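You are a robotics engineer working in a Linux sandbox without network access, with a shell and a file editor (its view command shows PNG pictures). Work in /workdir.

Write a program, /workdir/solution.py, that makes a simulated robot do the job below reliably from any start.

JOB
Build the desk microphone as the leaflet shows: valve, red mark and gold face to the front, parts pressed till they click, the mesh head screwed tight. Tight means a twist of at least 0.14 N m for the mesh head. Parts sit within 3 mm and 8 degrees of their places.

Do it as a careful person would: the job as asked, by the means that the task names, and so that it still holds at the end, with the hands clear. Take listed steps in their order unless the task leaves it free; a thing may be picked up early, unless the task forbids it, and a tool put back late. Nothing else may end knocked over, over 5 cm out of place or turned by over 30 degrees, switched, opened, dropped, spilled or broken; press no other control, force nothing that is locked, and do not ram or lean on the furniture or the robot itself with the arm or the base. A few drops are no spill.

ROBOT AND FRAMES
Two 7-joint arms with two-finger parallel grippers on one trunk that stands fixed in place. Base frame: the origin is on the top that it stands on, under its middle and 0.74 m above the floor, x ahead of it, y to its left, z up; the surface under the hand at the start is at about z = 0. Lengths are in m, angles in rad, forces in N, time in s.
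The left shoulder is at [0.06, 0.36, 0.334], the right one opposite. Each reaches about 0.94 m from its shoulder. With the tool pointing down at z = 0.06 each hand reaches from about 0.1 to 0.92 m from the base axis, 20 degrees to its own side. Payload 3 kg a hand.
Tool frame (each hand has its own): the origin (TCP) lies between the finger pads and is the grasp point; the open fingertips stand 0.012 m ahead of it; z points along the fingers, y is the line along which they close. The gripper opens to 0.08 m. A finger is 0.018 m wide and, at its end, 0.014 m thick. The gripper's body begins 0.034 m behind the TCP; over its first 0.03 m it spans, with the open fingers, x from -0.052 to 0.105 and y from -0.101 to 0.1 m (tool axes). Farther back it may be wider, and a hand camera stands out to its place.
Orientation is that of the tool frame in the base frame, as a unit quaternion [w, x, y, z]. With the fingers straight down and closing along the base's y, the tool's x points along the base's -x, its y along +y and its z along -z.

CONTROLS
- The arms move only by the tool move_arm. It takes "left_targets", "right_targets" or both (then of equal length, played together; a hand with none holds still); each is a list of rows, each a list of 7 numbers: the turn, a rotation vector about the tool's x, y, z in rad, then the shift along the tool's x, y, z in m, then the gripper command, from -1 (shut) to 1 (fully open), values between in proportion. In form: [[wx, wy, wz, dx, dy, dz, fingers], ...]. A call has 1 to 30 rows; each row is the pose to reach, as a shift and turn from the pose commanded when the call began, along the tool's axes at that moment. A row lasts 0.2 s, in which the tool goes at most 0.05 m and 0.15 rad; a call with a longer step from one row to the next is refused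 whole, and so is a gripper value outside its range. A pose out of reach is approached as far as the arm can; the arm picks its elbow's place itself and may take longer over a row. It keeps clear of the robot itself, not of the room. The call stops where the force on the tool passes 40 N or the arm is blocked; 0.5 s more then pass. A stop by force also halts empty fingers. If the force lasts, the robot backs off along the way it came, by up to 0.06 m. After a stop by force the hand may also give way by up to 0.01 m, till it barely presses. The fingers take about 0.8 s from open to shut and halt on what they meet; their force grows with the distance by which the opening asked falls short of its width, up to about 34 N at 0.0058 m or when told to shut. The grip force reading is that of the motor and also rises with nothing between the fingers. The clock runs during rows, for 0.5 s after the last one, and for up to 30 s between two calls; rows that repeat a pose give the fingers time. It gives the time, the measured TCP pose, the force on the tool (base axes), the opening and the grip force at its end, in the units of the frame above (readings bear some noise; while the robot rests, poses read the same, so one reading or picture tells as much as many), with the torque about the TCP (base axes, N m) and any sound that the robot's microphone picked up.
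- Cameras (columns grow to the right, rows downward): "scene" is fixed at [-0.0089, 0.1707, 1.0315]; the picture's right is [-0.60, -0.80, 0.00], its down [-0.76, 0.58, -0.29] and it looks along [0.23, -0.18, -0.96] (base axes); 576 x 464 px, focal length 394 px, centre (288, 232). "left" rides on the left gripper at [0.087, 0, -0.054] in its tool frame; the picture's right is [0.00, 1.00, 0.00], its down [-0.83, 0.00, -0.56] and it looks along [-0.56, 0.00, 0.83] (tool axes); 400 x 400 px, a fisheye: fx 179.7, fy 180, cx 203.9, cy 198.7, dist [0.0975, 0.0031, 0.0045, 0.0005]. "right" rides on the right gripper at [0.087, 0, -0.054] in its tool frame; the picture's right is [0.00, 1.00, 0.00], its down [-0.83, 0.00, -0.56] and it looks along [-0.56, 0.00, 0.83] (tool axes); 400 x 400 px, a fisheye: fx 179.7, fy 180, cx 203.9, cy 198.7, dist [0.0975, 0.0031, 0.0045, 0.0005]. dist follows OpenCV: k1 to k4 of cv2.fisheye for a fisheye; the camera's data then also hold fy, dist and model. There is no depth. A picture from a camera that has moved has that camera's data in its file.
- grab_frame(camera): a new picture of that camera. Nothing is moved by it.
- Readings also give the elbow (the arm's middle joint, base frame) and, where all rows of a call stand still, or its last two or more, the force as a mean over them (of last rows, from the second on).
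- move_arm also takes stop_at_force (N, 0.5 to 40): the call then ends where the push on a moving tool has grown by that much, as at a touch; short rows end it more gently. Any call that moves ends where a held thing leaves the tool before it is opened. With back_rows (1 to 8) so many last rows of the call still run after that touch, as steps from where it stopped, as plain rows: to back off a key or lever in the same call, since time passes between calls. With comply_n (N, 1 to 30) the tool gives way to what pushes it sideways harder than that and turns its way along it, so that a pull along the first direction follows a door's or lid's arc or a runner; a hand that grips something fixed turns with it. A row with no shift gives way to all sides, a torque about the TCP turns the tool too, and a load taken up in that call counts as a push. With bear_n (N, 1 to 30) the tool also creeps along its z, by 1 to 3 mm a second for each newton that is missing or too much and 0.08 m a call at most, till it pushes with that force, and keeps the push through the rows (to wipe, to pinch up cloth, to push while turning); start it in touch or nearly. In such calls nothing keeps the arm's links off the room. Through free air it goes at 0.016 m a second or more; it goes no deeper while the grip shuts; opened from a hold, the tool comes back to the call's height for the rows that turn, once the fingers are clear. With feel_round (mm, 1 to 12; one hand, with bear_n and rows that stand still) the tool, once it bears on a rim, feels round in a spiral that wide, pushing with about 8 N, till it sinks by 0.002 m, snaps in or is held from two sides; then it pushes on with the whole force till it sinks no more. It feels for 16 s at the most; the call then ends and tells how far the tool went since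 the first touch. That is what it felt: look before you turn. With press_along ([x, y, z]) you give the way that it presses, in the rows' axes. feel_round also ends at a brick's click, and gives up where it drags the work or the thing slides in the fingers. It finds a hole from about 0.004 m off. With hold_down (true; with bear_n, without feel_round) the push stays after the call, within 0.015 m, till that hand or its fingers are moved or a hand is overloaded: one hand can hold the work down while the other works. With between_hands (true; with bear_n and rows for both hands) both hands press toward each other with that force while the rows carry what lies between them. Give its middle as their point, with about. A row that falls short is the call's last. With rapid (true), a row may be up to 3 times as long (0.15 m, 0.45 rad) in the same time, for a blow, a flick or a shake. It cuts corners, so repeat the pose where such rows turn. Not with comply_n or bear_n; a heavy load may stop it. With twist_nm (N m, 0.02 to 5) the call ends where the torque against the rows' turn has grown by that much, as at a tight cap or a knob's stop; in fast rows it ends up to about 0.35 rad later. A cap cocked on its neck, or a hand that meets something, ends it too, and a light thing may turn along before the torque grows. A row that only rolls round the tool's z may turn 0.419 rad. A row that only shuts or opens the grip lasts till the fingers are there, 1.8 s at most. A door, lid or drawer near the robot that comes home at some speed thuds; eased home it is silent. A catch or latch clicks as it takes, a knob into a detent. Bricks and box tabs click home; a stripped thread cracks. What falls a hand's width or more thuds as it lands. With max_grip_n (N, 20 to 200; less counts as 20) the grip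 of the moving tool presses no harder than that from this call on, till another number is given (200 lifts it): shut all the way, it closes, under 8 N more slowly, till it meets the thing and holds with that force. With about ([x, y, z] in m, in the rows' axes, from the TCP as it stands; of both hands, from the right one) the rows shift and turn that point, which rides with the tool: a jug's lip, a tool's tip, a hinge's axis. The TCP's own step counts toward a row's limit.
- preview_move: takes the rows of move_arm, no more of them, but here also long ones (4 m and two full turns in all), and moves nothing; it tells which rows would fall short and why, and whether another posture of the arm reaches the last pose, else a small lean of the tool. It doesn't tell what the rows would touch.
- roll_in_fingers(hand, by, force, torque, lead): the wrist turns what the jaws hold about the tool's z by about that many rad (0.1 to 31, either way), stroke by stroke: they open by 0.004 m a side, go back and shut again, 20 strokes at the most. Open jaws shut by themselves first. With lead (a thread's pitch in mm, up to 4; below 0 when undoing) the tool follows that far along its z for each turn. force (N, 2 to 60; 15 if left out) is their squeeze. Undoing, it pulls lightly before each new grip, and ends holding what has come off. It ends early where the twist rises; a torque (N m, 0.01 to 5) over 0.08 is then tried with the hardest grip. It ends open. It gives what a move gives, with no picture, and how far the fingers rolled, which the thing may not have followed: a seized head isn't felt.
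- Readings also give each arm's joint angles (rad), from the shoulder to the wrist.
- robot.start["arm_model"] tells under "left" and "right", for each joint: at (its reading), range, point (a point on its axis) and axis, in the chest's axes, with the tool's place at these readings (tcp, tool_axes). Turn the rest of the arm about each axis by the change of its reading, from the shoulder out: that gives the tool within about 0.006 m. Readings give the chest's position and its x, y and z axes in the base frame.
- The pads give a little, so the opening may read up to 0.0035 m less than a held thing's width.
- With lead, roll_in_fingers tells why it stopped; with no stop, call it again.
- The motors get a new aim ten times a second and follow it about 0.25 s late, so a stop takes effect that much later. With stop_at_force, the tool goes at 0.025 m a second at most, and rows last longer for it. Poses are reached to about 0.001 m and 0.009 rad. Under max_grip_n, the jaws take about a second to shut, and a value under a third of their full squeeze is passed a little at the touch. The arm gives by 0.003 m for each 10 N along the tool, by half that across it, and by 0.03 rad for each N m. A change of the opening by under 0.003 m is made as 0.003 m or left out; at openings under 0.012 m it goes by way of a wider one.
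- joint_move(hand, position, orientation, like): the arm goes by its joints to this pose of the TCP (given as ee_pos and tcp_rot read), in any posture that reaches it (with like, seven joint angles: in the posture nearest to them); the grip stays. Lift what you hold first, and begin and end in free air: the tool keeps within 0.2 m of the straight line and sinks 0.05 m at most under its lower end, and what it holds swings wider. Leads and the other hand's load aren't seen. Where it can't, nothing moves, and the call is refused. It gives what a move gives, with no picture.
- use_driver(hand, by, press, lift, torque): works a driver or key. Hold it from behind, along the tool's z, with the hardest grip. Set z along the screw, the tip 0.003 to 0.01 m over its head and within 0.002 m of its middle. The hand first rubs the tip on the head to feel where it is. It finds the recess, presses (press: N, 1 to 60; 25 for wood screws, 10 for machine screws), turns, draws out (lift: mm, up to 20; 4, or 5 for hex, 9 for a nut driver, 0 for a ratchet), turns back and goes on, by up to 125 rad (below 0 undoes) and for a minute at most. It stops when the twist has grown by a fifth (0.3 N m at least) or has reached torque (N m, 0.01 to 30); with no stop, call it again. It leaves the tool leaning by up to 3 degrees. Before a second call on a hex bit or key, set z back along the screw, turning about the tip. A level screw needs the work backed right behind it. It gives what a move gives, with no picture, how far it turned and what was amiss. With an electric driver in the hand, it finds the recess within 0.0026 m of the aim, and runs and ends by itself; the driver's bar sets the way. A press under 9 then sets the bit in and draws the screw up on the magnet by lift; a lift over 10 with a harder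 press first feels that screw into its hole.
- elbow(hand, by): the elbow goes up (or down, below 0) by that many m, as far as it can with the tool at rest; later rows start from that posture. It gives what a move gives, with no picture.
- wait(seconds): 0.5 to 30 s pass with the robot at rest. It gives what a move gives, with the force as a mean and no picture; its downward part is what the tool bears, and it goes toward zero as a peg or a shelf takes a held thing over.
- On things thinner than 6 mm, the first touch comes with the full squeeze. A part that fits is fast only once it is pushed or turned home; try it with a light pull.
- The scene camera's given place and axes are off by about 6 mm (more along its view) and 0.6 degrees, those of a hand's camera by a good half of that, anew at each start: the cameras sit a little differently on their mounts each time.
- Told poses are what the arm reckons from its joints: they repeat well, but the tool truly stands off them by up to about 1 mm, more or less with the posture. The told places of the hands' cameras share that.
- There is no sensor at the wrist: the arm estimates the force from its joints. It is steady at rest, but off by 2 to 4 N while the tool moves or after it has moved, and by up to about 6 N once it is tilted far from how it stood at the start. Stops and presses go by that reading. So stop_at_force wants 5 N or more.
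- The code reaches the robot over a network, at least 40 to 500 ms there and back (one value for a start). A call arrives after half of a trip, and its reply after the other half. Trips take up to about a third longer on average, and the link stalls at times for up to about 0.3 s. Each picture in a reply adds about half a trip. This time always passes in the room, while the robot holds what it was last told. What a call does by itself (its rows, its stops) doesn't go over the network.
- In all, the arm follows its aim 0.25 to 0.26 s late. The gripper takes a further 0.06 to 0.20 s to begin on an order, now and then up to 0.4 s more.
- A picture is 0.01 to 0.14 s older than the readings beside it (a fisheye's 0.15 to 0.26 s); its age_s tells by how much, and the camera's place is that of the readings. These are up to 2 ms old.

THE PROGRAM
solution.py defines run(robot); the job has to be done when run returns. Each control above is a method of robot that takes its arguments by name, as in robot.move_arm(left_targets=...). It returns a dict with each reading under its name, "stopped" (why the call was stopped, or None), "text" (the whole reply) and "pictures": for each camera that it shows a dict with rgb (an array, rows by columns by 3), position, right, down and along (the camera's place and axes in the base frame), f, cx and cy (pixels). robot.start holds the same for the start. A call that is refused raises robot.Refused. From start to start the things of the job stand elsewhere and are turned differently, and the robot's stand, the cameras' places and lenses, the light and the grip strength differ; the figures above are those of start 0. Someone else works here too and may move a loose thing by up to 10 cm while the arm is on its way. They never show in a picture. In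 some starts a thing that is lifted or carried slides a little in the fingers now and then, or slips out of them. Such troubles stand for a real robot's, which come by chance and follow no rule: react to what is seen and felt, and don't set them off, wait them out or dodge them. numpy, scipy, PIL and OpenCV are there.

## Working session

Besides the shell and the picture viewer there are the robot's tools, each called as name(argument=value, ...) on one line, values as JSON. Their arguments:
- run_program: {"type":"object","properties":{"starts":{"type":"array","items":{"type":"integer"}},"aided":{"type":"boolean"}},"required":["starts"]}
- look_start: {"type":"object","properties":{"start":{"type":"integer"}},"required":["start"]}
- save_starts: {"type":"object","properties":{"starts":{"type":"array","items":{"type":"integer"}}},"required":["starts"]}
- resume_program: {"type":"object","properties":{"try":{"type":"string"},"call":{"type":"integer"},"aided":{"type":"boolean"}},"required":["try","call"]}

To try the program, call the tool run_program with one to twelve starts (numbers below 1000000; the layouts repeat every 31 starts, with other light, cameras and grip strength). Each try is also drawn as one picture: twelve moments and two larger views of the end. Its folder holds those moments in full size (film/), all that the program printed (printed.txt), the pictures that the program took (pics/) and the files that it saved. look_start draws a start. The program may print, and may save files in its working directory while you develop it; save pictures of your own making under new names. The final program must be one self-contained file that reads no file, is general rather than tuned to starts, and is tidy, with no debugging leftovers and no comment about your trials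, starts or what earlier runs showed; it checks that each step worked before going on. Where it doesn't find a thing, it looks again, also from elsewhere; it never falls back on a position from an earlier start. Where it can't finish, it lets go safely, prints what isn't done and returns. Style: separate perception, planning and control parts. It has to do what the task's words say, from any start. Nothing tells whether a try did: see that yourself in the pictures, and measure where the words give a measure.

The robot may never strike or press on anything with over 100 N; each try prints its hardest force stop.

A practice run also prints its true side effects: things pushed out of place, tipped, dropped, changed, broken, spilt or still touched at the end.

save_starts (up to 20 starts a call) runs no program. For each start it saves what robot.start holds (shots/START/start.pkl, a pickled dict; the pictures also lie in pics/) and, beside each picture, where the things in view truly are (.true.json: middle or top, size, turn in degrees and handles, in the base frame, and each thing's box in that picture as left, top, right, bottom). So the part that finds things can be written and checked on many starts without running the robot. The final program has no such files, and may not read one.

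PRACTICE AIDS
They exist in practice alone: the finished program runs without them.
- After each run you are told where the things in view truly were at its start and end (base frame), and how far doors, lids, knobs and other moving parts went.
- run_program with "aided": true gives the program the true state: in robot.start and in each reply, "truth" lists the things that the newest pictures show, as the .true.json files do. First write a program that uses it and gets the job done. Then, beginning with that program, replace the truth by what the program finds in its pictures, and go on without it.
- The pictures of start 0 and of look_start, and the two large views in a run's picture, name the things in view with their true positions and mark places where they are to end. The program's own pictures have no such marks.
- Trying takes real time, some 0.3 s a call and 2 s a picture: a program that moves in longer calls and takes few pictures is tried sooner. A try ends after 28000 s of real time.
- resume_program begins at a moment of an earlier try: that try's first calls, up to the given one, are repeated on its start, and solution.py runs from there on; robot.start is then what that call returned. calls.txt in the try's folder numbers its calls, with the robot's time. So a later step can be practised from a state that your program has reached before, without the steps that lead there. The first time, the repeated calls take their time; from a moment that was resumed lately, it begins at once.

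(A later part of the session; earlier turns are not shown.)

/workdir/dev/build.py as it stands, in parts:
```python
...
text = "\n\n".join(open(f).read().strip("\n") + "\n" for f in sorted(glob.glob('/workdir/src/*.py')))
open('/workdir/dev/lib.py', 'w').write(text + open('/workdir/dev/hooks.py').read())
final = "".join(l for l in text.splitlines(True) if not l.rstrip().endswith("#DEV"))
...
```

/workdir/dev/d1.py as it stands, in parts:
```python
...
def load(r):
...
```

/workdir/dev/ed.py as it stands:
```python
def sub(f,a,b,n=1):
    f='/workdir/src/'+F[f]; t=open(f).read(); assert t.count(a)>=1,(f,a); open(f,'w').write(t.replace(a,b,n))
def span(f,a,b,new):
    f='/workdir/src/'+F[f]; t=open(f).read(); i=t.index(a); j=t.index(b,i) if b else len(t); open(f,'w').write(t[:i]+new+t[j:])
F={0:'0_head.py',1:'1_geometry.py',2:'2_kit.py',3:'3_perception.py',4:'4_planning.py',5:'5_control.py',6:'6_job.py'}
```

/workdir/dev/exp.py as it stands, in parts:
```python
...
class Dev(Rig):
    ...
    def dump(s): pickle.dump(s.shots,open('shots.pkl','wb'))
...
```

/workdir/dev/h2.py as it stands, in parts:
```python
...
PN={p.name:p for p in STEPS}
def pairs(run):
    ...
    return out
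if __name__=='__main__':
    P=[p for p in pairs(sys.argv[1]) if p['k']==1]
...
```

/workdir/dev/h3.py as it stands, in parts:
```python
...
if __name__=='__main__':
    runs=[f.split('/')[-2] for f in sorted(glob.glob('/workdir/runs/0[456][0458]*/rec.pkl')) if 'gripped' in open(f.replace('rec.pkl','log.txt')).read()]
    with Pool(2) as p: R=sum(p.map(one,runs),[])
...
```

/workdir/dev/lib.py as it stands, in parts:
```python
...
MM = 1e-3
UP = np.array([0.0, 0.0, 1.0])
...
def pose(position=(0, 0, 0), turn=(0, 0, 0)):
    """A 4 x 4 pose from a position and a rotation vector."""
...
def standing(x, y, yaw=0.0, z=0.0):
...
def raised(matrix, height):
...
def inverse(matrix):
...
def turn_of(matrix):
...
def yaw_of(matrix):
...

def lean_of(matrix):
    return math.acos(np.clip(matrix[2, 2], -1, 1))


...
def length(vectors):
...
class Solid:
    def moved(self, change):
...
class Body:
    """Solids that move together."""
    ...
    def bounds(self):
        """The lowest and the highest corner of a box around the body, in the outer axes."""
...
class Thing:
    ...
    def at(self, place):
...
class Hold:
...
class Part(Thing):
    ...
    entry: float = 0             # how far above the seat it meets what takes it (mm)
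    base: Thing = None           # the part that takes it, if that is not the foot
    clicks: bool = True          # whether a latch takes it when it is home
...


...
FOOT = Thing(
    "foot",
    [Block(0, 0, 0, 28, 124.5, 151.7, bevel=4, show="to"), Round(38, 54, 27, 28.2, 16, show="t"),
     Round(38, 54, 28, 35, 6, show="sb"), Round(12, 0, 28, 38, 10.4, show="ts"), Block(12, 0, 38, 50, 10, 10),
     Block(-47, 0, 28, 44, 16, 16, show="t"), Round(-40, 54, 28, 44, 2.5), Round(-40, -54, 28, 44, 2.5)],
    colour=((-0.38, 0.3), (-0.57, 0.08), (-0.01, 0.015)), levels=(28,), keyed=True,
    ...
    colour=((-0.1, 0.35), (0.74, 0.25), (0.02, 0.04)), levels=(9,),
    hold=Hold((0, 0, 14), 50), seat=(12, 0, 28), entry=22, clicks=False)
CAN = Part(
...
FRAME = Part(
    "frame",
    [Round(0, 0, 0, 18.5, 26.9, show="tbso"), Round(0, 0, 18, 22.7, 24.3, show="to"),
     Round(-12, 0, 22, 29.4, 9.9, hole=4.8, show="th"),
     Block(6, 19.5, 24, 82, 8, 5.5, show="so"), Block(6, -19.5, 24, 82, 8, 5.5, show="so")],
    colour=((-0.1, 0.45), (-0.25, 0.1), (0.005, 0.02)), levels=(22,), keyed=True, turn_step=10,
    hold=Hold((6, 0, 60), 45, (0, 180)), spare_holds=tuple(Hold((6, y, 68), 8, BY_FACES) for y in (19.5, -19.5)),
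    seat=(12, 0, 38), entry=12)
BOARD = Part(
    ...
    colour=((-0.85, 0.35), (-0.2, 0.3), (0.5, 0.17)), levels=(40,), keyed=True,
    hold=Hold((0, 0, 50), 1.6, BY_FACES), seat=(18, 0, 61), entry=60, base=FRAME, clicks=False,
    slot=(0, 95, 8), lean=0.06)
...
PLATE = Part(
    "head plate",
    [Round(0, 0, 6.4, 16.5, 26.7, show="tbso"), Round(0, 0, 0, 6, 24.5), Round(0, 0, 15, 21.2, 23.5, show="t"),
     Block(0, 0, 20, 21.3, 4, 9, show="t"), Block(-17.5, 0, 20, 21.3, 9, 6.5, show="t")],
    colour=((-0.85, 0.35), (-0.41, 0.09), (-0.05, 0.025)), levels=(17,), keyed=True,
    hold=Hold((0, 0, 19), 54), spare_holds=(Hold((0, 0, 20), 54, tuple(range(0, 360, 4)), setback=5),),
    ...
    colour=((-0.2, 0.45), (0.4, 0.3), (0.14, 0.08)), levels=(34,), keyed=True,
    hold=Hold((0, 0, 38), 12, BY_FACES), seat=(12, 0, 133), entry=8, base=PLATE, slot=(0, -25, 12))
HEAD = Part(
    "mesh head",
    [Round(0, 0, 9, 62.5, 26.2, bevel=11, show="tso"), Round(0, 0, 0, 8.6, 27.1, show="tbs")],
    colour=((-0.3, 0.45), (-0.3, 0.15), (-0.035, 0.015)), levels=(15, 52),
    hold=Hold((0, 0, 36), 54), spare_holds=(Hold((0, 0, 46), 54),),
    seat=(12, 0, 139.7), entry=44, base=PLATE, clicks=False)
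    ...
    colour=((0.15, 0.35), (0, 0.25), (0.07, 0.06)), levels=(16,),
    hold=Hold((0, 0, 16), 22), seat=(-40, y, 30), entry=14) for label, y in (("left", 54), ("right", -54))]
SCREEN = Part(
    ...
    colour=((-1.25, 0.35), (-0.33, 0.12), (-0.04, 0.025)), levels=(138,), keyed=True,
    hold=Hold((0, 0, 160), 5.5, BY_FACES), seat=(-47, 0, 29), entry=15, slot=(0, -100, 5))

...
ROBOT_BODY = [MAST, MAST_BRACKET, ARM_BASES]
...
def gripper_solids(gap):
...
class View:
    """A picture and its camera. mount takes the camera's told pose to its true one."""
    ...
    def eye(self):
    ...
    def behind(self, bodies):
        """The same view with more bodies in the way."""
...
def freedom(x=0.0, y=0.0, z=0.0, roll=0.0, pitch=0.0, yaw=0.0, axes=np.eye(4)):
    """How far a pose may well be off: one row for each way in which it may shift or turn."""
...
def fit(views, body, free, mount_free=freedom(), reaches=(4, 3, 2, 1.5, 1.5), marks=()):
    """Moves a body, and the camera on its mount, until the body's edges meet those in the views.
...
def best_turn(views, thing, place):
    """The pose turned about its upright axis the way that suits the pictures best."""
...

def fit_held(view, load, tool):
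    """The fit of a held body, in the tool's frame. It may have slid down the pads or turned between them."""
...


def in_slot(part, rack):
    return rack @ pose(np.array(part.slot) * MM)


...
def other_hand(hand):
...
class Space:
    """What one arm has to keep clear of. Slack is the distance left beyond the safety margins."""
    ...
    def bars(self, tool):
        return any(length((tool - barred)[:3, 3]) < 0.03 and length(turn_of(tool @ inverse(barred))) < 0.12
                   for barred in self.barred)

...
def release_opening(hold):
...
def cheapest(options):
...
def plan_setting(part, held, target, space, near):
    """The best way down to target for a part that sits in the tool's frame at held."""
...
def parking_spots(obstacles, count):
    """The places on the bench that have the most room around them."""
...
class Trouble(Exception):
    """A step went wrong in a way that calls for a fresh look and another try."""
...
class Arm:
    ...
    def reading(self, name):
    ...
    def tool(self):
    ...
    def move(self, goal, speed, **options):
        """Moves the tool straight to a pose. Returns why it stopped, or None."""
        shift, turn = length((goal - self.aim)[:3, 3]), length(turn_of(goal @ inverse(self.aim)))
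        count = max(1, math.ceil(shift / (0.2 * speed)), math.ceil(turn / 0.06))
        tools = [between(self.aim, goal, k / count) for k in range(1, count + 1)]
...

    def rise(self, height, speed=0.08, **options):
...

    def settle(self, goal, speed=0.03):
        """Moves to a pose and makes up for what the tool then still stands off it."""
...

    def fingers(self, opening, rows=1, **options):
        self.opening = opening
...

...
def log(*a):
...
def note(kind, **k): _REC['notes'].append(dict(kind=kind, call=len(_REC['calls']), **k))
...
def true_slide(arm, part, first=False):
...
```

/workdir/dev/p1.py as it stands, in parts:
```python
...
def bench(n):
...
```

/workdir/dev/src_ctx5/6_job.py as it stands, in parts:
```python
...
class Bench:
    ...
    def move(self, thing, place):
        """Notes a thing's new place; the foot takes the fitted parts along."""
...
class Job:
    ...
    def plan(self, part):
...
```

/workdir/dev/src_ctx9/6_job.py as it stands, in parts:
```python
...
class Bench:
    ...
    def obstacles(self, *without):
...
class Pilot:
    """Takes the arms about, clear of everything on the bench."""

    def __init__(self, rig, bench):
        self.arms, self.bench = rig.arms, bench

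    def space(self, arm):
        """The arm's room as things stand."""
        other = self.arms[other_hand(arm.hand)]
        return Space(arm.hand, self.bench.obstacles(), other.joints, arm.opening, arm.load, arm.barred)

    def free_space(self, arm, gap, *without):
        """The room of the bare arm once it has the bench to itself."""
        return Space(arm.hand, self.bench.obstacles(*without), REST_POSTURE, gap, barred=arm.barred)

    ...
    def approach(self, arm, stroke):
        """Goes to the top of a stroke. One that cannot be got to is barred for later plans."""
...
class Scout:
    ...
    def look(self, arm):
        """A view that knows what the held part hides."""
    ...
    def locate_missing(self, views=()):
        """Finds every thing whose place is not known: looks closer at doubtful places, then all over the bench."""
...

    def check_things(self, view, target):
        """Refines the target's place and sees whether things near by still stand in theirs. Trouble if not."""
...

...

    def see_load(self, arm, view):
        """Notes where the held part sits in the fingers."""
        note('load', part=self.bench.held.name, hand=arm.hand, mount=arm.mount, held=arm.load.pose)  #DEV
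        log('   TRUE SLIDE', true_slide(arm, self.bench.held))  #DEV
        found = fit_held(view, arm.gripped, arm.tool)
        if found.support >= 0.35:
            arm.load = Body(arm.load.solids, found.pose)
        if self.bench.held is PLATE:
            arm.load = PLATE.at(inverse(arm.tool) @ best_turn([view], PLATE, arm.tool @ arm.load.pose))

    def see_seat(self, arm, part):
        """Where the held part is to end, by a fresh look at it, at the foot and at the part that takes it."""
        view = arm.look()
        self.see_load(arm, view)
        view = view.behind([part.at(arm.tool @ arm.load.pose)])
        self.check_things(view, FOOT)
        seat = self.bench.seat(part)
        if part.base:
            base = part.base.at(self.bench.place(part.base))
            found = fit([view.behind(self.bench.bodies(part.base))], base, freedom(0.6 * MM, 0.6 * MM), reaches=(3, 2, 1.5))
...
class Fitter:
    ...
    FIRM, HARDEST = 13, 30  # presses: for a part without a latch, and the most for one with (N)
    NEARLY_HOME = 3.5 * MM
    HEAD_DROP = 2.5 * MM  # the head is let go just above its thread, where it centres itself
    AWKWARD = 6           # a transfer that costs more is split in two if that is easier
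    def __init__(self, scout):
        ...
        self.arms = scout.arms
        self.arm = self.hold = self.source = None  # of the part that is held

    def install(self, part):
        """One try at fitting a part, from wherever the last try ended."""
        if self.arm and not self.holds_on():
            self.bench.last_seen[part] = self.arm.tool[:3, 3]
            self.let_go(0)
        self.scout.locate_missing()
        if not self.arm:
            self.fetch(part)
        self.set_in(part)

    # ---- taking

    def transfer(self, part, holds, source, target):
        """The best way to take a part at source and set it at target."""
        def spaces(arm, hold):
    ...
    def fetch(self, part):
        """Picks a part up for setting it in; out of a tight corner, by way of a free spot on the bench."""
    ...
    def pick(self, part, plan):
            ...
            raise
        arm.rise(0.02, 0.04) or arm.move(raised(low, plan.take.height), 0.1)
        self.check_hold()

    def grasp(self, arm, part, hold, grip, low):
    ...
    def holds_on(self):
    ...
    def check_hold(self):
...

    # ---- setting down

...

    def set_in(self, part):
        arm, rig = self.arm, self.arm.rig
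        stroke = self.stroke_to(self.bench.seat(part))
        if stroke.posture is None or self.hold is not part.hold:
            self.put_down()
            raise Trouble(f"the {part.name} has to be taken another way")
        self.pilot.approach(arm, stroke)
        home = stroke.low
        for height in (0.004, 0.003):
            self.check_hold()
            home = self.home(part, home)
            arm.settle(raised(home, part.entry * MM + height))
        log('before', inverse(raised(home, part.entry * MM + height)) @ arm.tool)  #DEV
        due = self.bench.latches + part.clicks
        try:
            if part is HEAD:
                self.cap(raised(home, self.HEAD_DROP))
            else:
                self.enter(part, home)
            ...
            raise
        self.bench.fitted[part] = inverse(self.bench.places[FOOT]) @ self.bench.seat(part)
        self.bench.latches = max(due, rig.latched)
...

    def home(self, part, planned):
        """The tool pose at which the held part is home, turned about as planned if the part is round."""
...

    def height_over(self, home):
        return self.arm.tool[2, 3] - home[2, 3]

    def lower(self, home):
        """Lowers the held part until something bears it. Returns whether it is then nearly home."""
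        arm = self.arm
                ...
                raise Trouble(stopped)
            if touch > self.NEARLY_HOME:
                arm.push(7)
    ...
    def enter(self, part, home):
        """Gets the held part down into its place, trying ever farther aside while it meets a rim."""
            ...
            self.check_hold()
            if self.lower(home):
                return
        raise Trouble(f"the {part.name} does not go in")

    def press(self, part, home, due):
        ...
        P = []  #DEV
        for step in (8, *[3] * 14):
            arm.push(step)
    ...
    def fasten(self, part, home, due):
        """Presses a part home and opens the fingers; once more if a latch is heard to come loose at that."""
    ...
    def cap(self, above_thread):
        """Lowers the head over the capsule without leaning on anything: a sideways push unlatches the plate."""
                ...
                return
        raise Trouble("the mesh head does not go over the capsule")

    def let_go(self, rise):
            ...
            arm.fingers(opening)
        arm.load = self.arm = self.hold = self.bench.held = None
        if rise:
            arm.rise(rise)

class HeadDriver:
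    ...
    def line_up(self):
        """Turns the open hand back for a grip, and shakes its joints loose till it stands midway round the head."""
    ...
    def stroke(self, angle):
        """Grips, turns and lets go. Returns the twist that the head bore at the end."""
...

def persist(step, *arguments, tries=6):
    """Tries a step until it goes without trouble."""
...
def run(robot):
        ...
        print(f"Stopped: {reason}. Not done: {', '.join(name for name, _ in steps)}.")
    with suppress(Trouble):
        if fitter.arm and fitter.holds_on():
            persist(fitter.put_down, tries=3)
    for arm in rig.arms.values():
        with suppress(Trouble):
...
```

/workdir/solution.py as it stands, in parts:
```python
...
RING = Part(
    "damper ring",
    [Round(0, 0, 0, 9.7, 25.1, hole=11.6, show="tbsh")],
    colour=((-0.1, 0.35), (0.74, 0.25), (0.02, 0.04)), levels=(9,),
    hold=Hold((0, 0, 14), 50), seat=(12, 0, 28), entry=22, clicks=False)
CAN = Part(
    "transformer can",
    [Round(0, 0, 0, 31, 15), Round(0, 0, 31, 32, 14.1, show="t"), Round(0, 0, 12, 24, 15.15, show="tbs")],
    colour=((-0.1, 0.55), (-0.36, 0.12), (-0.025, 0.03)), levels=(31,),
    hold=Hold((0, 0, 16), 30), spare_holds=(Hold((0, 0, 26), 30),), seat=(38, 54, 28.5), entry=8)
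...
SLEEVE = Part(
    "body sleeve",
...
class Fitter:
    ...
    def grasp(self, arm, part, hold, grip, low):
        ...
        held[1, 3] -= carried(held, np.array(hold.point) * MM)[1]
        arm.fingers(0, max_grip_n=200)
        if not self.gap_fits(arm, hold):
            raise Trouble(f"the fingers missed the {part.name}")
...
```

```bash
cd /workdir/dev && cat /tmp/p1_new.txt; cat > h4.py <<'E'
"slid fits on the offset-grip data and on normal loads"
from h2 import *
import glob
from multiprocessing import Pool
DR=np.arange(0,25,3)*MM; TU=np.radians([0,-6,6,-12,12,-19,19,-26,26])
def table(view,load,tool):
    solids=[s.moved(load.pose) for s in load.solids]; up=load.pose[:3,2]
    out=[fit([view],Body(solids,tool),freedom(1*MM,0.3*MM,0.7*MM,0.002,0.008,0.002,axes=tool))]
    free=freedom(1*MM,0.3*MM,1.5*MM,0.002,0.04,0.002,axes=tool)
    top=load.bounds()
    for d in DR:
        for t in TU: out.append(fit([view],Body(solids,tool@pose(turn=(0,t,0))@pose(-up*d)),free,reaches=(4,3,2,1.5)))
    return [(f.support,f.count,inverse(tool)@f.pose@load.pose) for f in out]
def view_of(s):
    p=dict(s['picture']); p['rgb']=cv2.imdecode(p['rgb'],1); return View(p,s['mount'],[Body(gripper_solids(s['gap']),s['tool']),*ROBOT_BODY])
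def exp(run): return [dict(run=run,i=i,part=s['part'],true=s['true'],nominal=s['nominal'],d=s['d'],t=s['t'],F=table(view_of(s),PN[s['part']].at(s['nominal']),s['tool'])) for i,s in enumerate(pickle.load(open(f'/workdir/runs/{run}/held.pkl','rb')))]
def normal(run): return [dict(run=run,i=p['call'],part=p['part'].name,true=p['held'],nominal=p['held'],d=0,t=0,F=table(p['v1'],p['part'].at(p['held']),p['t1'])) for p in pairs(run) if p['k']==1 and not p['part'].slot]
if __name__=='__main__':
    runs=[f.split('/')[-2] for f in sorted(glob.glob('/workdir/runs/0[456][0458]*/rec.pkl')) if 'gripped' in open(f.replace('rec.pkl','log.txt')).read()]
    with Pool(2) as p:
        A=sum(p.map(exp,[f.split('/')[-2] for f in glob.glob('/workdir/runs/062*/held.pkl')],1),[]); pickle.dump(A,open('/tmp/h4a.pkl','wb'))
        B=sum(p.map(normal,runs,1),[]); pickle.dump(B,open('/tmp/h4b.pkl','wb'))
E
time python h4.py
```

```text
0 ; 1 ; 2 ; 3 ; 4 fram:l-55 c8 s1 (park l0 c2 s4); 5 ; 6 ; 7 ; 8 ; 9 ; 10 ; 11 ; 12 ; 13 ; 14 ; 15 ; 16 ; 17 plat:l-50 c12 s-1 (park l25 c8 s-0); 18 ; 19 ; 20 ; 21 ; 22 fram:NONE (park l10 c3 s4); 23 ; 24 ; 25 fram:NONE (park l10 c3 s4); 26 ; 27 ; 28 ; 29 ; 30 
real	2m23.098s
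user	4m25.032s
sys	0m1.584s
```

```bash
cd /workdir/dev && cat > h4r.py <<'E'
from h4 import *
A=pickle.load(open('/tmp/h4a.pkl','rb')); B=pickle.load(open('/tmp/h4b.pkl','rb'))
def err(T,U): return length((T-U)[:3,3])*1000, math.degrees(math.acos(np.clip(T[:3,2]@U[:3,2],-1,1)))
for name in PN:
    X=[x for x in A if x['part']==name]
    if not X: continue
    o=[]
    for x in sorted(X,key=lambda x:x['d']):
        F=x['F']; b=max(F[1:],key=lambda f:f[0])
        if x['d']>0: o.append('%.0f/%.0f:%.0f>%.0f(%.0f,%.0f)'%(x['d']*1000,np.degrees(x['t']),F[0][0]*100,b[0]*100,*err(b[2],x['true'])))
    print(name,*o)
    o=[]; S=[]
    for x in [x for x in X if x['d']==0]+[x for x in B if x['part']==name]:
        F=x['F']; far=[f for f in F[1:] if err(f[2],F[0][2])[0]>2 or err(f[2],F[0][2])[1]>3]; b=max(far,key=lambda f:f[0]); S.append(F[0][0])
        if b[0]>F[0][0]+0.03: o.append('%s:%d %.0f>%.0f(%.0f,%.0f)'%(x['run'][-3:],x['i'],F[0][0]*100,b[0]*100,*err(b[2],x['true'])))
    print('    NORMAL',len(S),np.sort(S)[:4].round(2),np.median(S).round(2),*o)
E
python h4r.py
```

```text
damper ring 1/-2:77>91(4,3) 1/2:64>88(4,3) 1/0:77>81(1,1) 2/0:71>95(4,4) 2/0:64>88(3,1) 2/-1:81>92(2,0) 2/0:43>92(7,5) 2/-2:44>89(4,3) 2/0:79>85(3,0) 2/1:63>94(4,2) 3/0:71>75(1,1) 3/0:77>92(2,3) 3/0:59>66(2,1) 3/7:48>92(3,2) 4/-6:50>88(2,0) 4/1:61>92(4,4) 4/0:33>88(3,2) 4/-5:48>84(2,0) 4/0:35>89(4,1) 4/-6:39>90(4,2) 4/-1:33>91(4,2) 4/0:37>92(3,3) 4/0:30>88(3,2) 6/0:19>83(3,1)
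    NORMAL 28 [0.59 0.66 0.72 0.72] 0.78 115:0 82>95(4,4) 111:0 78>87(4,4) 106:0 79>91(3,4) 114:0 77>89(4,3) 100:57 88>93(3,2) 101:57 77>84(4,2) 102:67 59>72(4,2) 104:169 77>85(4,2) 105:57 83>88(4,2) 106:60 85>91(4,2) 107:57 83>91(5,2) 111:61 73>84(3,2) 111:82 80>86(4,1) 114:72 78>84(3,3)
transformer can 1/-5:59>79(1,1) 1/-4:44>89(1,1) 2/0:89>89(1,1) 4/0:63>82(0,1) 4/0:57>85(1,1) 5/0:66>89(1,1) 5/0:22>86(1,1) 6/-7:40>88(1,1) 6/0:29>76(1,0) 9/0:20>84(3,2) 10/0:28>89(1,1) 10/0:27>90(1,0) 11/-2:31>90(1,1) 11/-18:21>70(1,1) 12/0:30>91(0,0) 13/8:27>88(1,1) 15/0:36>85(1,1) 15/-12:34>82(0,0) 16/14:23>79(1,1) 16/0:24>84(2,2) 16/3:34>90(1,1) 16/-4:17>84(0,1) 17/5:25>91(1,1) 18/-20:32>90(2,1)
    NORMAL 28 [0.72 0.72 0.8  0.81] 0.87
frame 4/0:85>85(1,0) 4/0:62>83(1,1) 5/0:63>80(2,2) 5/0:63>83(3,2) 6/0:62>87(2,1) 8/0:51>87(2,1) 9/2:57>91(1,1) 9/-8:36>78(4,3) 9/7:34>87(1,1) 11/0:51>89(2,2) 12/-1:35>85(2,1) 13/0:50>86(2,1) 14/0:43>82(2,1) 16/2:36>86(2,1) 17/1:50>90(2,1) 18/0:46>84(1,1) 19/0:28>75(2,2) 20/6:32>91(1,1) 20/4:46>87(2,1) 21/-15:16>71(3,2)
    NORMAL 29 [0.7  0.71 0.73 0.75] 0.79 104:231 76>80(3,2) 105:124 70>77(3,2) 106:125 76>82(3,2) 107:119 77>86(3,2) 112:157 79>83(3,1) 114:137 71>74(3,2) 115:154 85>90(4,1) 115:175 79>87(4,2) 118:202 77>82(3,2)
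body sleeve 3/0:83>85(0,0) 3/0:27>76(2,0) 3/0:81>86(0,1) 4/0:46>79(1,0) 4/0:50>83(1,0) 5/0:27>80(2,0) 5/0:28>79(0,0) 7/0:40>82(1,0) 7/0:32>76(1,0) 8/5:24>87(1,0) 10/0:23>80(2,0) 14/-5:33>83(0,1) 14/13:17>86(1,0) 17/-19:19>78(0,0) 17/0:25>83(1,1) 17/0:37>88(1,0) 18/-20:8>90(1,2) 18/-17:10>88(1,1) 19/0:25>71(1,0) 19/14:19>86(1,0) 20/-3:23>82(1,0) 20/-9:16>82(1,0) 21/0:34>84(1,1) 22/5:31>92(1,0)
    NORMAL 26 [0.31 0.65 0.65 0.65] 0.79 112:272 65>89(2,0) 118:369 31>91(20,0)
head plate 0/-1:73>75(1,0) 2/0:70>75(1,1) 3/0:69>66(1,0) 3/0:63>72(1,0) 3/0:19>76(1,1) 4/-2:52>75(0,1) 4/0:12>63(0,0) 4/0:46>68(1,0) 5/-3:17>62(0,0) 5/0:42>61(2,2) 6/2:22>71(1,0) 6/-6:17>67(1,2)
    NORMAL 26 [0.08 0.29 0.59 0.59] 0.68 115:15 8>23(10,28) 109:20 29>44(11,27) 106:20 65>71(3,5) 110:260 62>76(4,11) 112:263 59>66(3,5)
mesh head 1/7:73>83(1,1) 2/-4:62>78(0,1) 2/0:75>80(1,1) 2/0:52>73(0,0) 4/0:69>84(1,1) 4/0:52>78(0,1) 5/0:57>84(2,1) 9/8:38>80(1,1) 13/0:51>75(0,0) 14/0:52>80(2,0) 14/9:42>83(1,1) 15/0:47>80(1,1) 16/0:48>83(0,1) 17/4:43>84(1,0) 18/-10:69>81(2,2) 19/0:55>80(1,0) 20/-24:54>78(1,1) 20/4:49>75(1,1) 20/5:38>83(1,2) 21/-4:52>85(0,0)
    NORMAL 22 [0.28 0.64 0.65 0.73] 0.78 110:460 28>81(26,23) 111:376 64>76(31,26)
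left knob 1/-4:74>79(1,3) 1/3:76>80(1,2) 2/4:74>82(1,0) 2/0:46>78(1,1) 2/0:53>77(1,1) 2/0:73>82(1,0) 3/0:87>87(1,1) 3/0:48>84(2,1) 3/0:69>80(2,3) 4/1:54>81(1,2) 4/0:47>84(1,3) 4/0:49>89(0,0) 5/0:48>81(2,1) 5/2:53>89(1,1) 5/-1:61>85(1,3) 5/0:43>80(1,1) 5/-1:42>88(1,0) 5/-6:29>81(0,0) 6/-6:7>90(1,1)
    NORMAL 19 [0.69 0.69 0.73 0.74] 0.84 103:27 75>80(1,4) 109:26 69>73(1,3) 106:29 73>79(2,5) 114:30 69>79(1,3) 100:588 82>89(1,3) 103:602 82>89(0,3) 110:597 75>84(1,4) 114:714 83>87(1,3)
right knob 0/0:50>57(2,6) 1/3:64>77(2,1) 2/0:36>52(1,1) 2/0:44>68(1,2) 2/0:69>75(1,1) 2/-3:60>76(1,1) 3/4:51>71(1,3) 3/0:51>69(1,0) 4/0:52>82(0,1) 4/-10:29>72(0,1) 4/-0:55>76(1,1) 4/4:48>72(1,3) 5/0:41>86(1,1) 5/0:42>66(0,2) 5/-1:47>80(1,0) 5/-9:15>85(1,2) 6/0:12>57(0,1) 6/0:52>80(1,1) 6/0:65>87(1,2) 6/3:41>59(1,3)
    NORMAL 18 [0.45 0.57 0.6  0.65] 0.78 106:33 68>73(1,7) 114:35 68>72(1,4) 106:711 73>88(1,4) 114:754 45>52(25,26)
```

```bash
cd /workdir/dev && python - <<'E'
from ed import *
# kit
sub(2,'''    base: Thing = None ''','''    snug: float = 3.5            # from this height down it is past every rim (mm)
    base: Thing = None ''')
sub(2,'seat=(12, 0, 28), entry=22, clicks=False)','seat=(12, 0, 28), entry=22, snug=7, clicks=False)')
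sub(2,'seat=(12, 0, 38), entry=12)','seat=(12, 0, 38), entry=12, snug=8)')
sub(2,'entry=60, base=FRAME, clicks=False,','entry=60, snug=6, base=FRAME, clicks=False,')
sub(2,'seat=(12, 0, 133), entry=8, base=PLATE, slot=(0, -25, 12))','seat=(12, 0, 133), entry=8, snug=5, base=PLATE, slot=(0, -25, 12))')
sub(2,'hold=Hold((0, 0, 16), 22), seat=(-40, y, 30), entry=14) for label, y in (("left", 54), ("right", -54))]','hold=Hold((0, 0, 16), 22), seat=(-40, y, 30), entry=14, snug=8)\n    for label, y in (("left", 54), ("right", -54))]')
sub(2,'seat=(-47, 0, 29), entry=15, slot','seat=(-47, 0, 29), entry=15, snug=8, slot')
# perception
span(3,'def fit_held(','def in_slot(','''def fit_held(view, load, tool, slide=np.eye(4), free=(1 * MM, 0.3 * MM, 0.7 * MM, 0.002, 0.008, 0.002)):
    """The fit of a held body, in the tool's frame."""
    body = Body([solid.moved(load.pose) for solid in load.solids], tool @ slide)
    found = fit([view], body, freedom(*free, axes=tool))
    return replace(found, pose=inverse(tool) @ found.pose @ load.pose)


def fit_slid(view, load, tool):
    """The fit of a held body that may have slid down the pads and swung between them."""
    slides = [pose(turn=(0, swing, 0)) @ pose(-drop * load.pose[:3, 2])
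              for drop in np.arange(0, 28, 3) * MM for swing in np.radians([0, 6, -6, 12, -12, 19, -19, 26, -26])]
    return max((fit_held(view, load, tool, slide, (1 * MM, 0.3 * MM, 1.5 * MM, 0.002, 0.04, 0.002))
                for slide in slides), key=lambda found: found.support)


''')
sub(1,'''def lean_of(matrix):''','''def apart(one, other):
    """The distance and the angle between two poses."""
    return length((one - other)[:3, 3]), length(turn_of(one @ inverse(other)))


def lean_of(matrix):''')
# control
sub(5,'''        shift, turn = length((goal - self.aim)[:3, 3]), length(turn_of(goal @ inverse(self.aim)))
''','''        shift, turn = apart(goal, self.aim)
''')
span(5,'    def settle(','    def fingers(','''    def settle(self, goal, speed, **options):
        """Moves to a pose and makes up for what the tool then still stands off it."""
        stopped = self.move(goal, speed, **options)
        error = (self.tool - goal)[:3, 3]
        if not stopped and length(error) > 0.5 * MM:
            self.aim = pose(0.8 * error) @ goal
            stopped = self.move(goal, speed)
        return stopped

''')
sub(4,'''        return any(length((tool - barred)[:3, 3]) < 0.03 and length(turn_of(tool @ inverse(barred))) < 0.12
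                   for barred in self.barred)''','''        return any(np.less(apart(tool, barred), (0.03, 0.12)).all() for barred in self.barred)''')
# job
span(6,'    def space(self, arm):','    def free_space(','''    def space(self, arm):
        """The arm's room as things stand. A held part gets room below it, in case it slides."""
        other, load = self.arms[other_hand(arm.hand)], arm.load
        if load:
            load = Body(load.solids + [solid.moved(pose(-UP * self.SLIDE_ROOM)) for solid in load.solids], load.pose)
        return Space(arm.hand, self.bench.obstacles(), other.joints, arm.opening, load, arm.barred)

''')
sub(6,'''    """Takes the arms about, clear of everything on the bench."""

''','''    """Takes the arms about, clear of everything on the bench."""

    SLIDE_ROOM = 15 * MM

''')
span(6,'    def see_load(','        self.check_things(view, FOOT)\n        seat','''    def see_load(self, arm, view):
        """Notes where the held part sits in the fingers. Returns whether that is about where it was gripped."""
        part = self.bench.held
        note('load', part=part.name, hand=arm.hand, mount=arm.mount, held=arm.load.pose)  #DEV
        log('   TRUE SLIDE', true_slide(arm, part))  #DEV
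        found, slid = fit_held(view, arm.gripped, arm.tool), fit_slid(view, arm.gripped, arm.tool)
        log('   held', found.pose @ inverse(arm.gripped.pose), found.support, 'slid', inverse(found.pose) @ slid.pose, slid.support)  #DEV
        has_slid = (not part.slot and slid.support >= max(found.support + 0.2, 0.55)
                    and np.greater(apart(slid.pose, found.pose), (2.5 * MM, 0.09)).any())
        if has_slid or found.support >= 0.35:
            arm.load = part.at(slid.pose if has_slid else found.pose)
        if part is PLATE:
            arm.load = PLATE.at(inverse(arm.tool) @ best_turn([view], PLATE, arm.tool @ arm.load.pose))
        return bool(part.slot) or not has_slid and found.support >= 0.3

    def see_seat(self, arm, part, view):
        """Where the held part is to end, by a view of the foot and of the part that takes it."""
        view = view.behind([part.at(arm.tool @ arm.load.pose)])
''')
sub(6,"    NEARLY_HOME = 3.5 * MM\n","")
span(6,'        self.arm = self.hold = self.source = None  # of the part','    # ---- taking','''        self.arm = self.hold = self.source = None  # of the part that is held
        self.badly_held = False

    def install(self, part):
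        """One try at fitting a part, from wherever the last try ended."""
        if self.arm and not self.holds_on():
            self.bench.last_seen[part] = self.arm.tool[:3, 3]
            self.let_go(0)
        self.scout.locate_missing()
        if self.badly_held:
            self.put_down()
        if not self.arm:
            self.fetch(part)
        self.set_in(part)

''')
sub(6,'''        arm.rise(0.02, 0.04) or arm.move(raised(low, plan.take.height), 0.1)
        self.check_hold()
''','''        arm.rise(0.02, 0.04) or arm.move(raised(low, plan.take.height), 0.1)
        self.check_grip()
''')
span(6,'    # ---- setting down','    def set_in(','''    def check_grip(self):
        """Sees that the part is still held as it was gripped. Returns the view."""
        self.check_hold()
        view = self.arm.look()
        self.check_hold()
        if not self.scout.see_load(self.arm, view):
            self.take_anew("has slid in the fingers")
        return view

    def take_anew(self, reason):
        self.badly_held = True
        raise Trouble(f"the {self.bench.held.name} {reason}")

    # ---- setting down

    def stroke_to(self, target):
        arm, part = self.arm, self.bench.held
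        space = self.pilot.free_space(arm, release_opening(self.hold))
        return plan_setting(part, arm.load.pose, target, space, arm.joints)

    def put_down(self, places=()):
        """Stands the held part at one of the places, or else where it came from."""
        arm, part = self.arm, self.bench.held
        spots = [] if part.slot else self.free_spots()
        strokes = map(self.stroke_to, [*places, self.source, *spots])
        if not (stroke := next((stroke for stroke in strokes if stroke.posture is not None), None)):
            raise Trouble(f"there is no place to put the {part.name} down")
        self.pilot.approach(arm, stroke)
        self.check_hold()
        stood, view = stroke.low @ arm.load.pose, arm.look()
        self.scout.see_load(arm, view)
        self.scout.check_things(view.behind([part.at(arm.tool @ arm.load.pose)]))
        low = stood @ inverse(arm.load.pose)
        if part.slot:
            self.enter(part, low)
        else:
            self.touch_down(low)
        self.bench.places[part] = stood
        self.let_go(stroke.height)

    def free_spots(self):
        return [standing(*spot, yaw_of(self.source)) for spot in parking_spots(self.bench.obstacles(), 5)]

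    def touch_down(self, low):
        """Lowers the held part until the bench bears it, however far it may have slid."""
        arm = self.arm
        if not arm.move(raised(low, 0.028), 0.025, stop_at_force=6):
            arm.move(raised(low, -0.01), 0.01, stop_at_force=6)
        log('down %.1f' % (self.height_over(low) * 1000))  #DEV

    def give_up(self):
        """Gets rid of a part that is still held: back to its place if that can be done, else onto the bench."""
        with suppress(Trouble):
            if self.arm and self.holds_on():
                persist(self.put_down, tries=2)
        if self.arm and self.holds_on():
            with suppress(Trouble):
                self.pilot.approach(self.arm, cheapest(map(self.stroke_to, self.free_spots())))
            self.arm.rise(-self.arm.tool[2, 3], 0.02, stop_at_force=6)
        if self.arm:
            self.let_go(0.08)

''')
span(6,'        if stroke.posture is None or self.hold is not part.hold:','        self.bench.fitted[part] = inverse','''        if stroke.posture is None or self.hold is not part.hold:
            self.take_anew("has to be taken another way")
        self.pilot.approach(arm, stroke)
        due = self.bench.latches + part.clicks
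        try:
            home = self.line_up(part, stroke.low)
            if part is HEAD:
                self.cap(raised(home, self.HEAD_DROP))
            else:
                self.enter(part, home)
                self.fasten(part, home, due)
        except Trouble:
            arm.rise(stroke.low[2, 3] + stroke.height - arm.aim[2, 3], 0.03, stop_at_force=25)
            raise
''')
span(6,'    def home(self, part, planned):','    def height_over(','''    def line_up(self, part, home):
        """Brings the held part just over its seat. Returns the tool pose at which it is home."""
        arm = self.arm
        for height in (0.004, 0.003):
            yaw = yaw_of(home @ arm.load.pose)
            seat = self.scout.see_seat(arm, part, self.check_grip())
            home = (seat if part.keyed else standing(*seat[:2, 3], yaw, seat[2, 3])) @ inverse(arm.load.pose)
            if arm.settle(raised(home, part.entry * MM + height), 0.025, stop_at_force=10):
                log('early %.1f' % (self.height_over(home) * 1000), arm.reading('wrist_force'))  #DEV
                if self.height_over(home) > (part.entry + 6) * MM and not part.slot:
                    self.take_anew("touches too early")
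        log('before', inverse(raised(home, part.entry * MM + height)) @ arm.tool)  #DEV
        return home

''')
sub(6,'''    def lower(self, home):
        """Lowers the held part until something bears it. Returns whether it is then nearly home."""''','''    def lower(self, home, snug):
        """Lowers the held part until something bears it. Returns whether it is then within snug of home."""''')
t=open('/workdir/src/6_job.py').read().replace('self.NEARLY_HOME','snug'); open('/workdir/src/6_job.py','w').write(t)
sub(6,'if self.lower(home):','if self.lower(home, part.snug * MM):')
sub(6,'''        raise Trouble(f"the {part.name} does not go in")''','''        self.badly_held = not part.slot
        raise Trouble(f"the {part.name} does not go in")''')
sub(6,'for step in (8, *[3] * 14):','for step in (8, *[3] * 24):')
sub(6,'''        raise Trouble("the mesh head does not go over the capsule")''','''        self.take_anew("does not go over the capsule")''')
sub(6,'''        arm.load = self.arm = self.hold = self.bench.held = None
''','''        arm.load = self.arm = self.hold = self.bench.held = None
        self.badly_held = False
''')
sub(6,'def check_things(self, view, target):','def check_things(self, view, target=None):')
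sub(6,'''    with suppress(Trouble):
        if fitter.arm and fitter.holds_on():
            persist(fitter.put_down, tries=3)
''','''    fitter.give_up()
''')
sub(6,'def persist(step, *arguments, tries=6):','def persist(step, *arguments, tries=8):')
E
python build.py dev; sed -n '/^class Fitter/,/^class HeadDriver/p' ../src/6_job.py | sed -n '/def set_in/,/def lower/p'
```

```text
2172 lines
    def set_in(self, part):
        arm, rig = self.arm, self.arm.rig
        stroke = self.stroke_to(self.bench.seat(part))
        if stroke.posture is None or self.hold is not part.hold:
            self.take_anew("has to be taken another way")
        self.pilot.approach(arm, stroke)
        due = self.bench.latches + part.clicks
        try:
            home = self.line_up(part, stroke.low)
            if part is HEAD:
                self.cap(raised(home, self.HEAD_DROP))
            else:
                self.enter(part, home)
                self.fasten(part, home, due)
        except Trouble:
            arm.rise(stroke.low[2, 3] + stroke.height - arm.aim[2, 3], 0.03, stop_at_force=25)
            raise
        self.bench.fitted[part] = inverse(self.bench.places[FOOT]) @ self.bench.seat(part)
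        self.bench.latches = max(due, rig.latched)
        self.let_go(stroke.height + 0.01)
        if rig.latched < due and part is not HEAD or not self.scout.see_fitted(arm, part):
            raise Defect(f"the {part.name} did not stay in its place")

    def line_up(self, part, home):
        """Brings the held part just over its seat. Returns the tool pose at which it is home."""
        arm = self.arm
        for height in (0.004, 0.003):
            yaw = yaw_of(home @ arm.load.pose)
            seat = self.scout.see_seat(arm, part, self.check_grip())
            home = (seat if part.keyed else standing(*seat[:2, 3], yaw, seat[2, 3])) @ inverse(arm.load.pose)
            if arm.settle(raised(home, part.entry * MM + height), 0.025, stop_at_force=10):
                log('early %.1f' % (self.height_over(home) * 1000), arm.reading('wrist_force'))  #DEV
                if self.height_over(home) > (part.entry + 6) * MM and not part.slot:
                    self.take_anew("touches too early")
        log('before', inverse(raised(home, part.entry * MM + height)) @ arm.tool)  #DEV
        return home

    def height_over(self, home):
        return self.arm.tool[2, 3] - home[2, 3]

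    def lower(self, home, snug):
```

```bash
cd /workdir/dev && python - <<'E'
from ed import *
sub(6,'''        arm.fingers(0, max_grip_n=200)
''','''        fake_slide(arm, part)  #DEV
        arm.fingers(0, max_grip_n=200)
''')
open('/workdir/dev/hooks.py','a').write('''FAKE = 0; _FAKED = set()
def fake_slide(arm, part):
    lim = {RING: (4, 6), CAN: (20, 20), FRAME: (22, 20), SLEEVE: (22, 25), PLATE: (5, 5), HEAD: (24, 28), KNOBS[0]: (6, 10), KNOBS[1]: (6, 10)}.get(part)
    if not lim or part in _FAKED or not FAKE: return
    _FAKED.add(part); R = np.random.default_rng(int(abs(arm.tool[0, 3]) * 1e6))
    if R.random() > FAKE: return
    d, t = R.uniform(0.15, 1) * lim[0], R.uniform(-1, 1) * lim[1] * R.random() ** 0.5 * (R.random() < 0.6)
    log('FAKE slide', part.name, float(d), float(t)); arm.move(raised(arm.aim, d * MM) @ pose(turn=(0, math.radians(t), 0)), 0.03, stop_at_force=10)
''')
t=open('/workdir/dev/S').read().replace('TROUBLE|GAVE','FAKE|early|TROUBLE|GAVE'); open('/workdir/dev/S','w').write(t)
E
python build.py dev; echo "FAKE = 0.45" >> ../solution.py
```

```text
2172 lines
```

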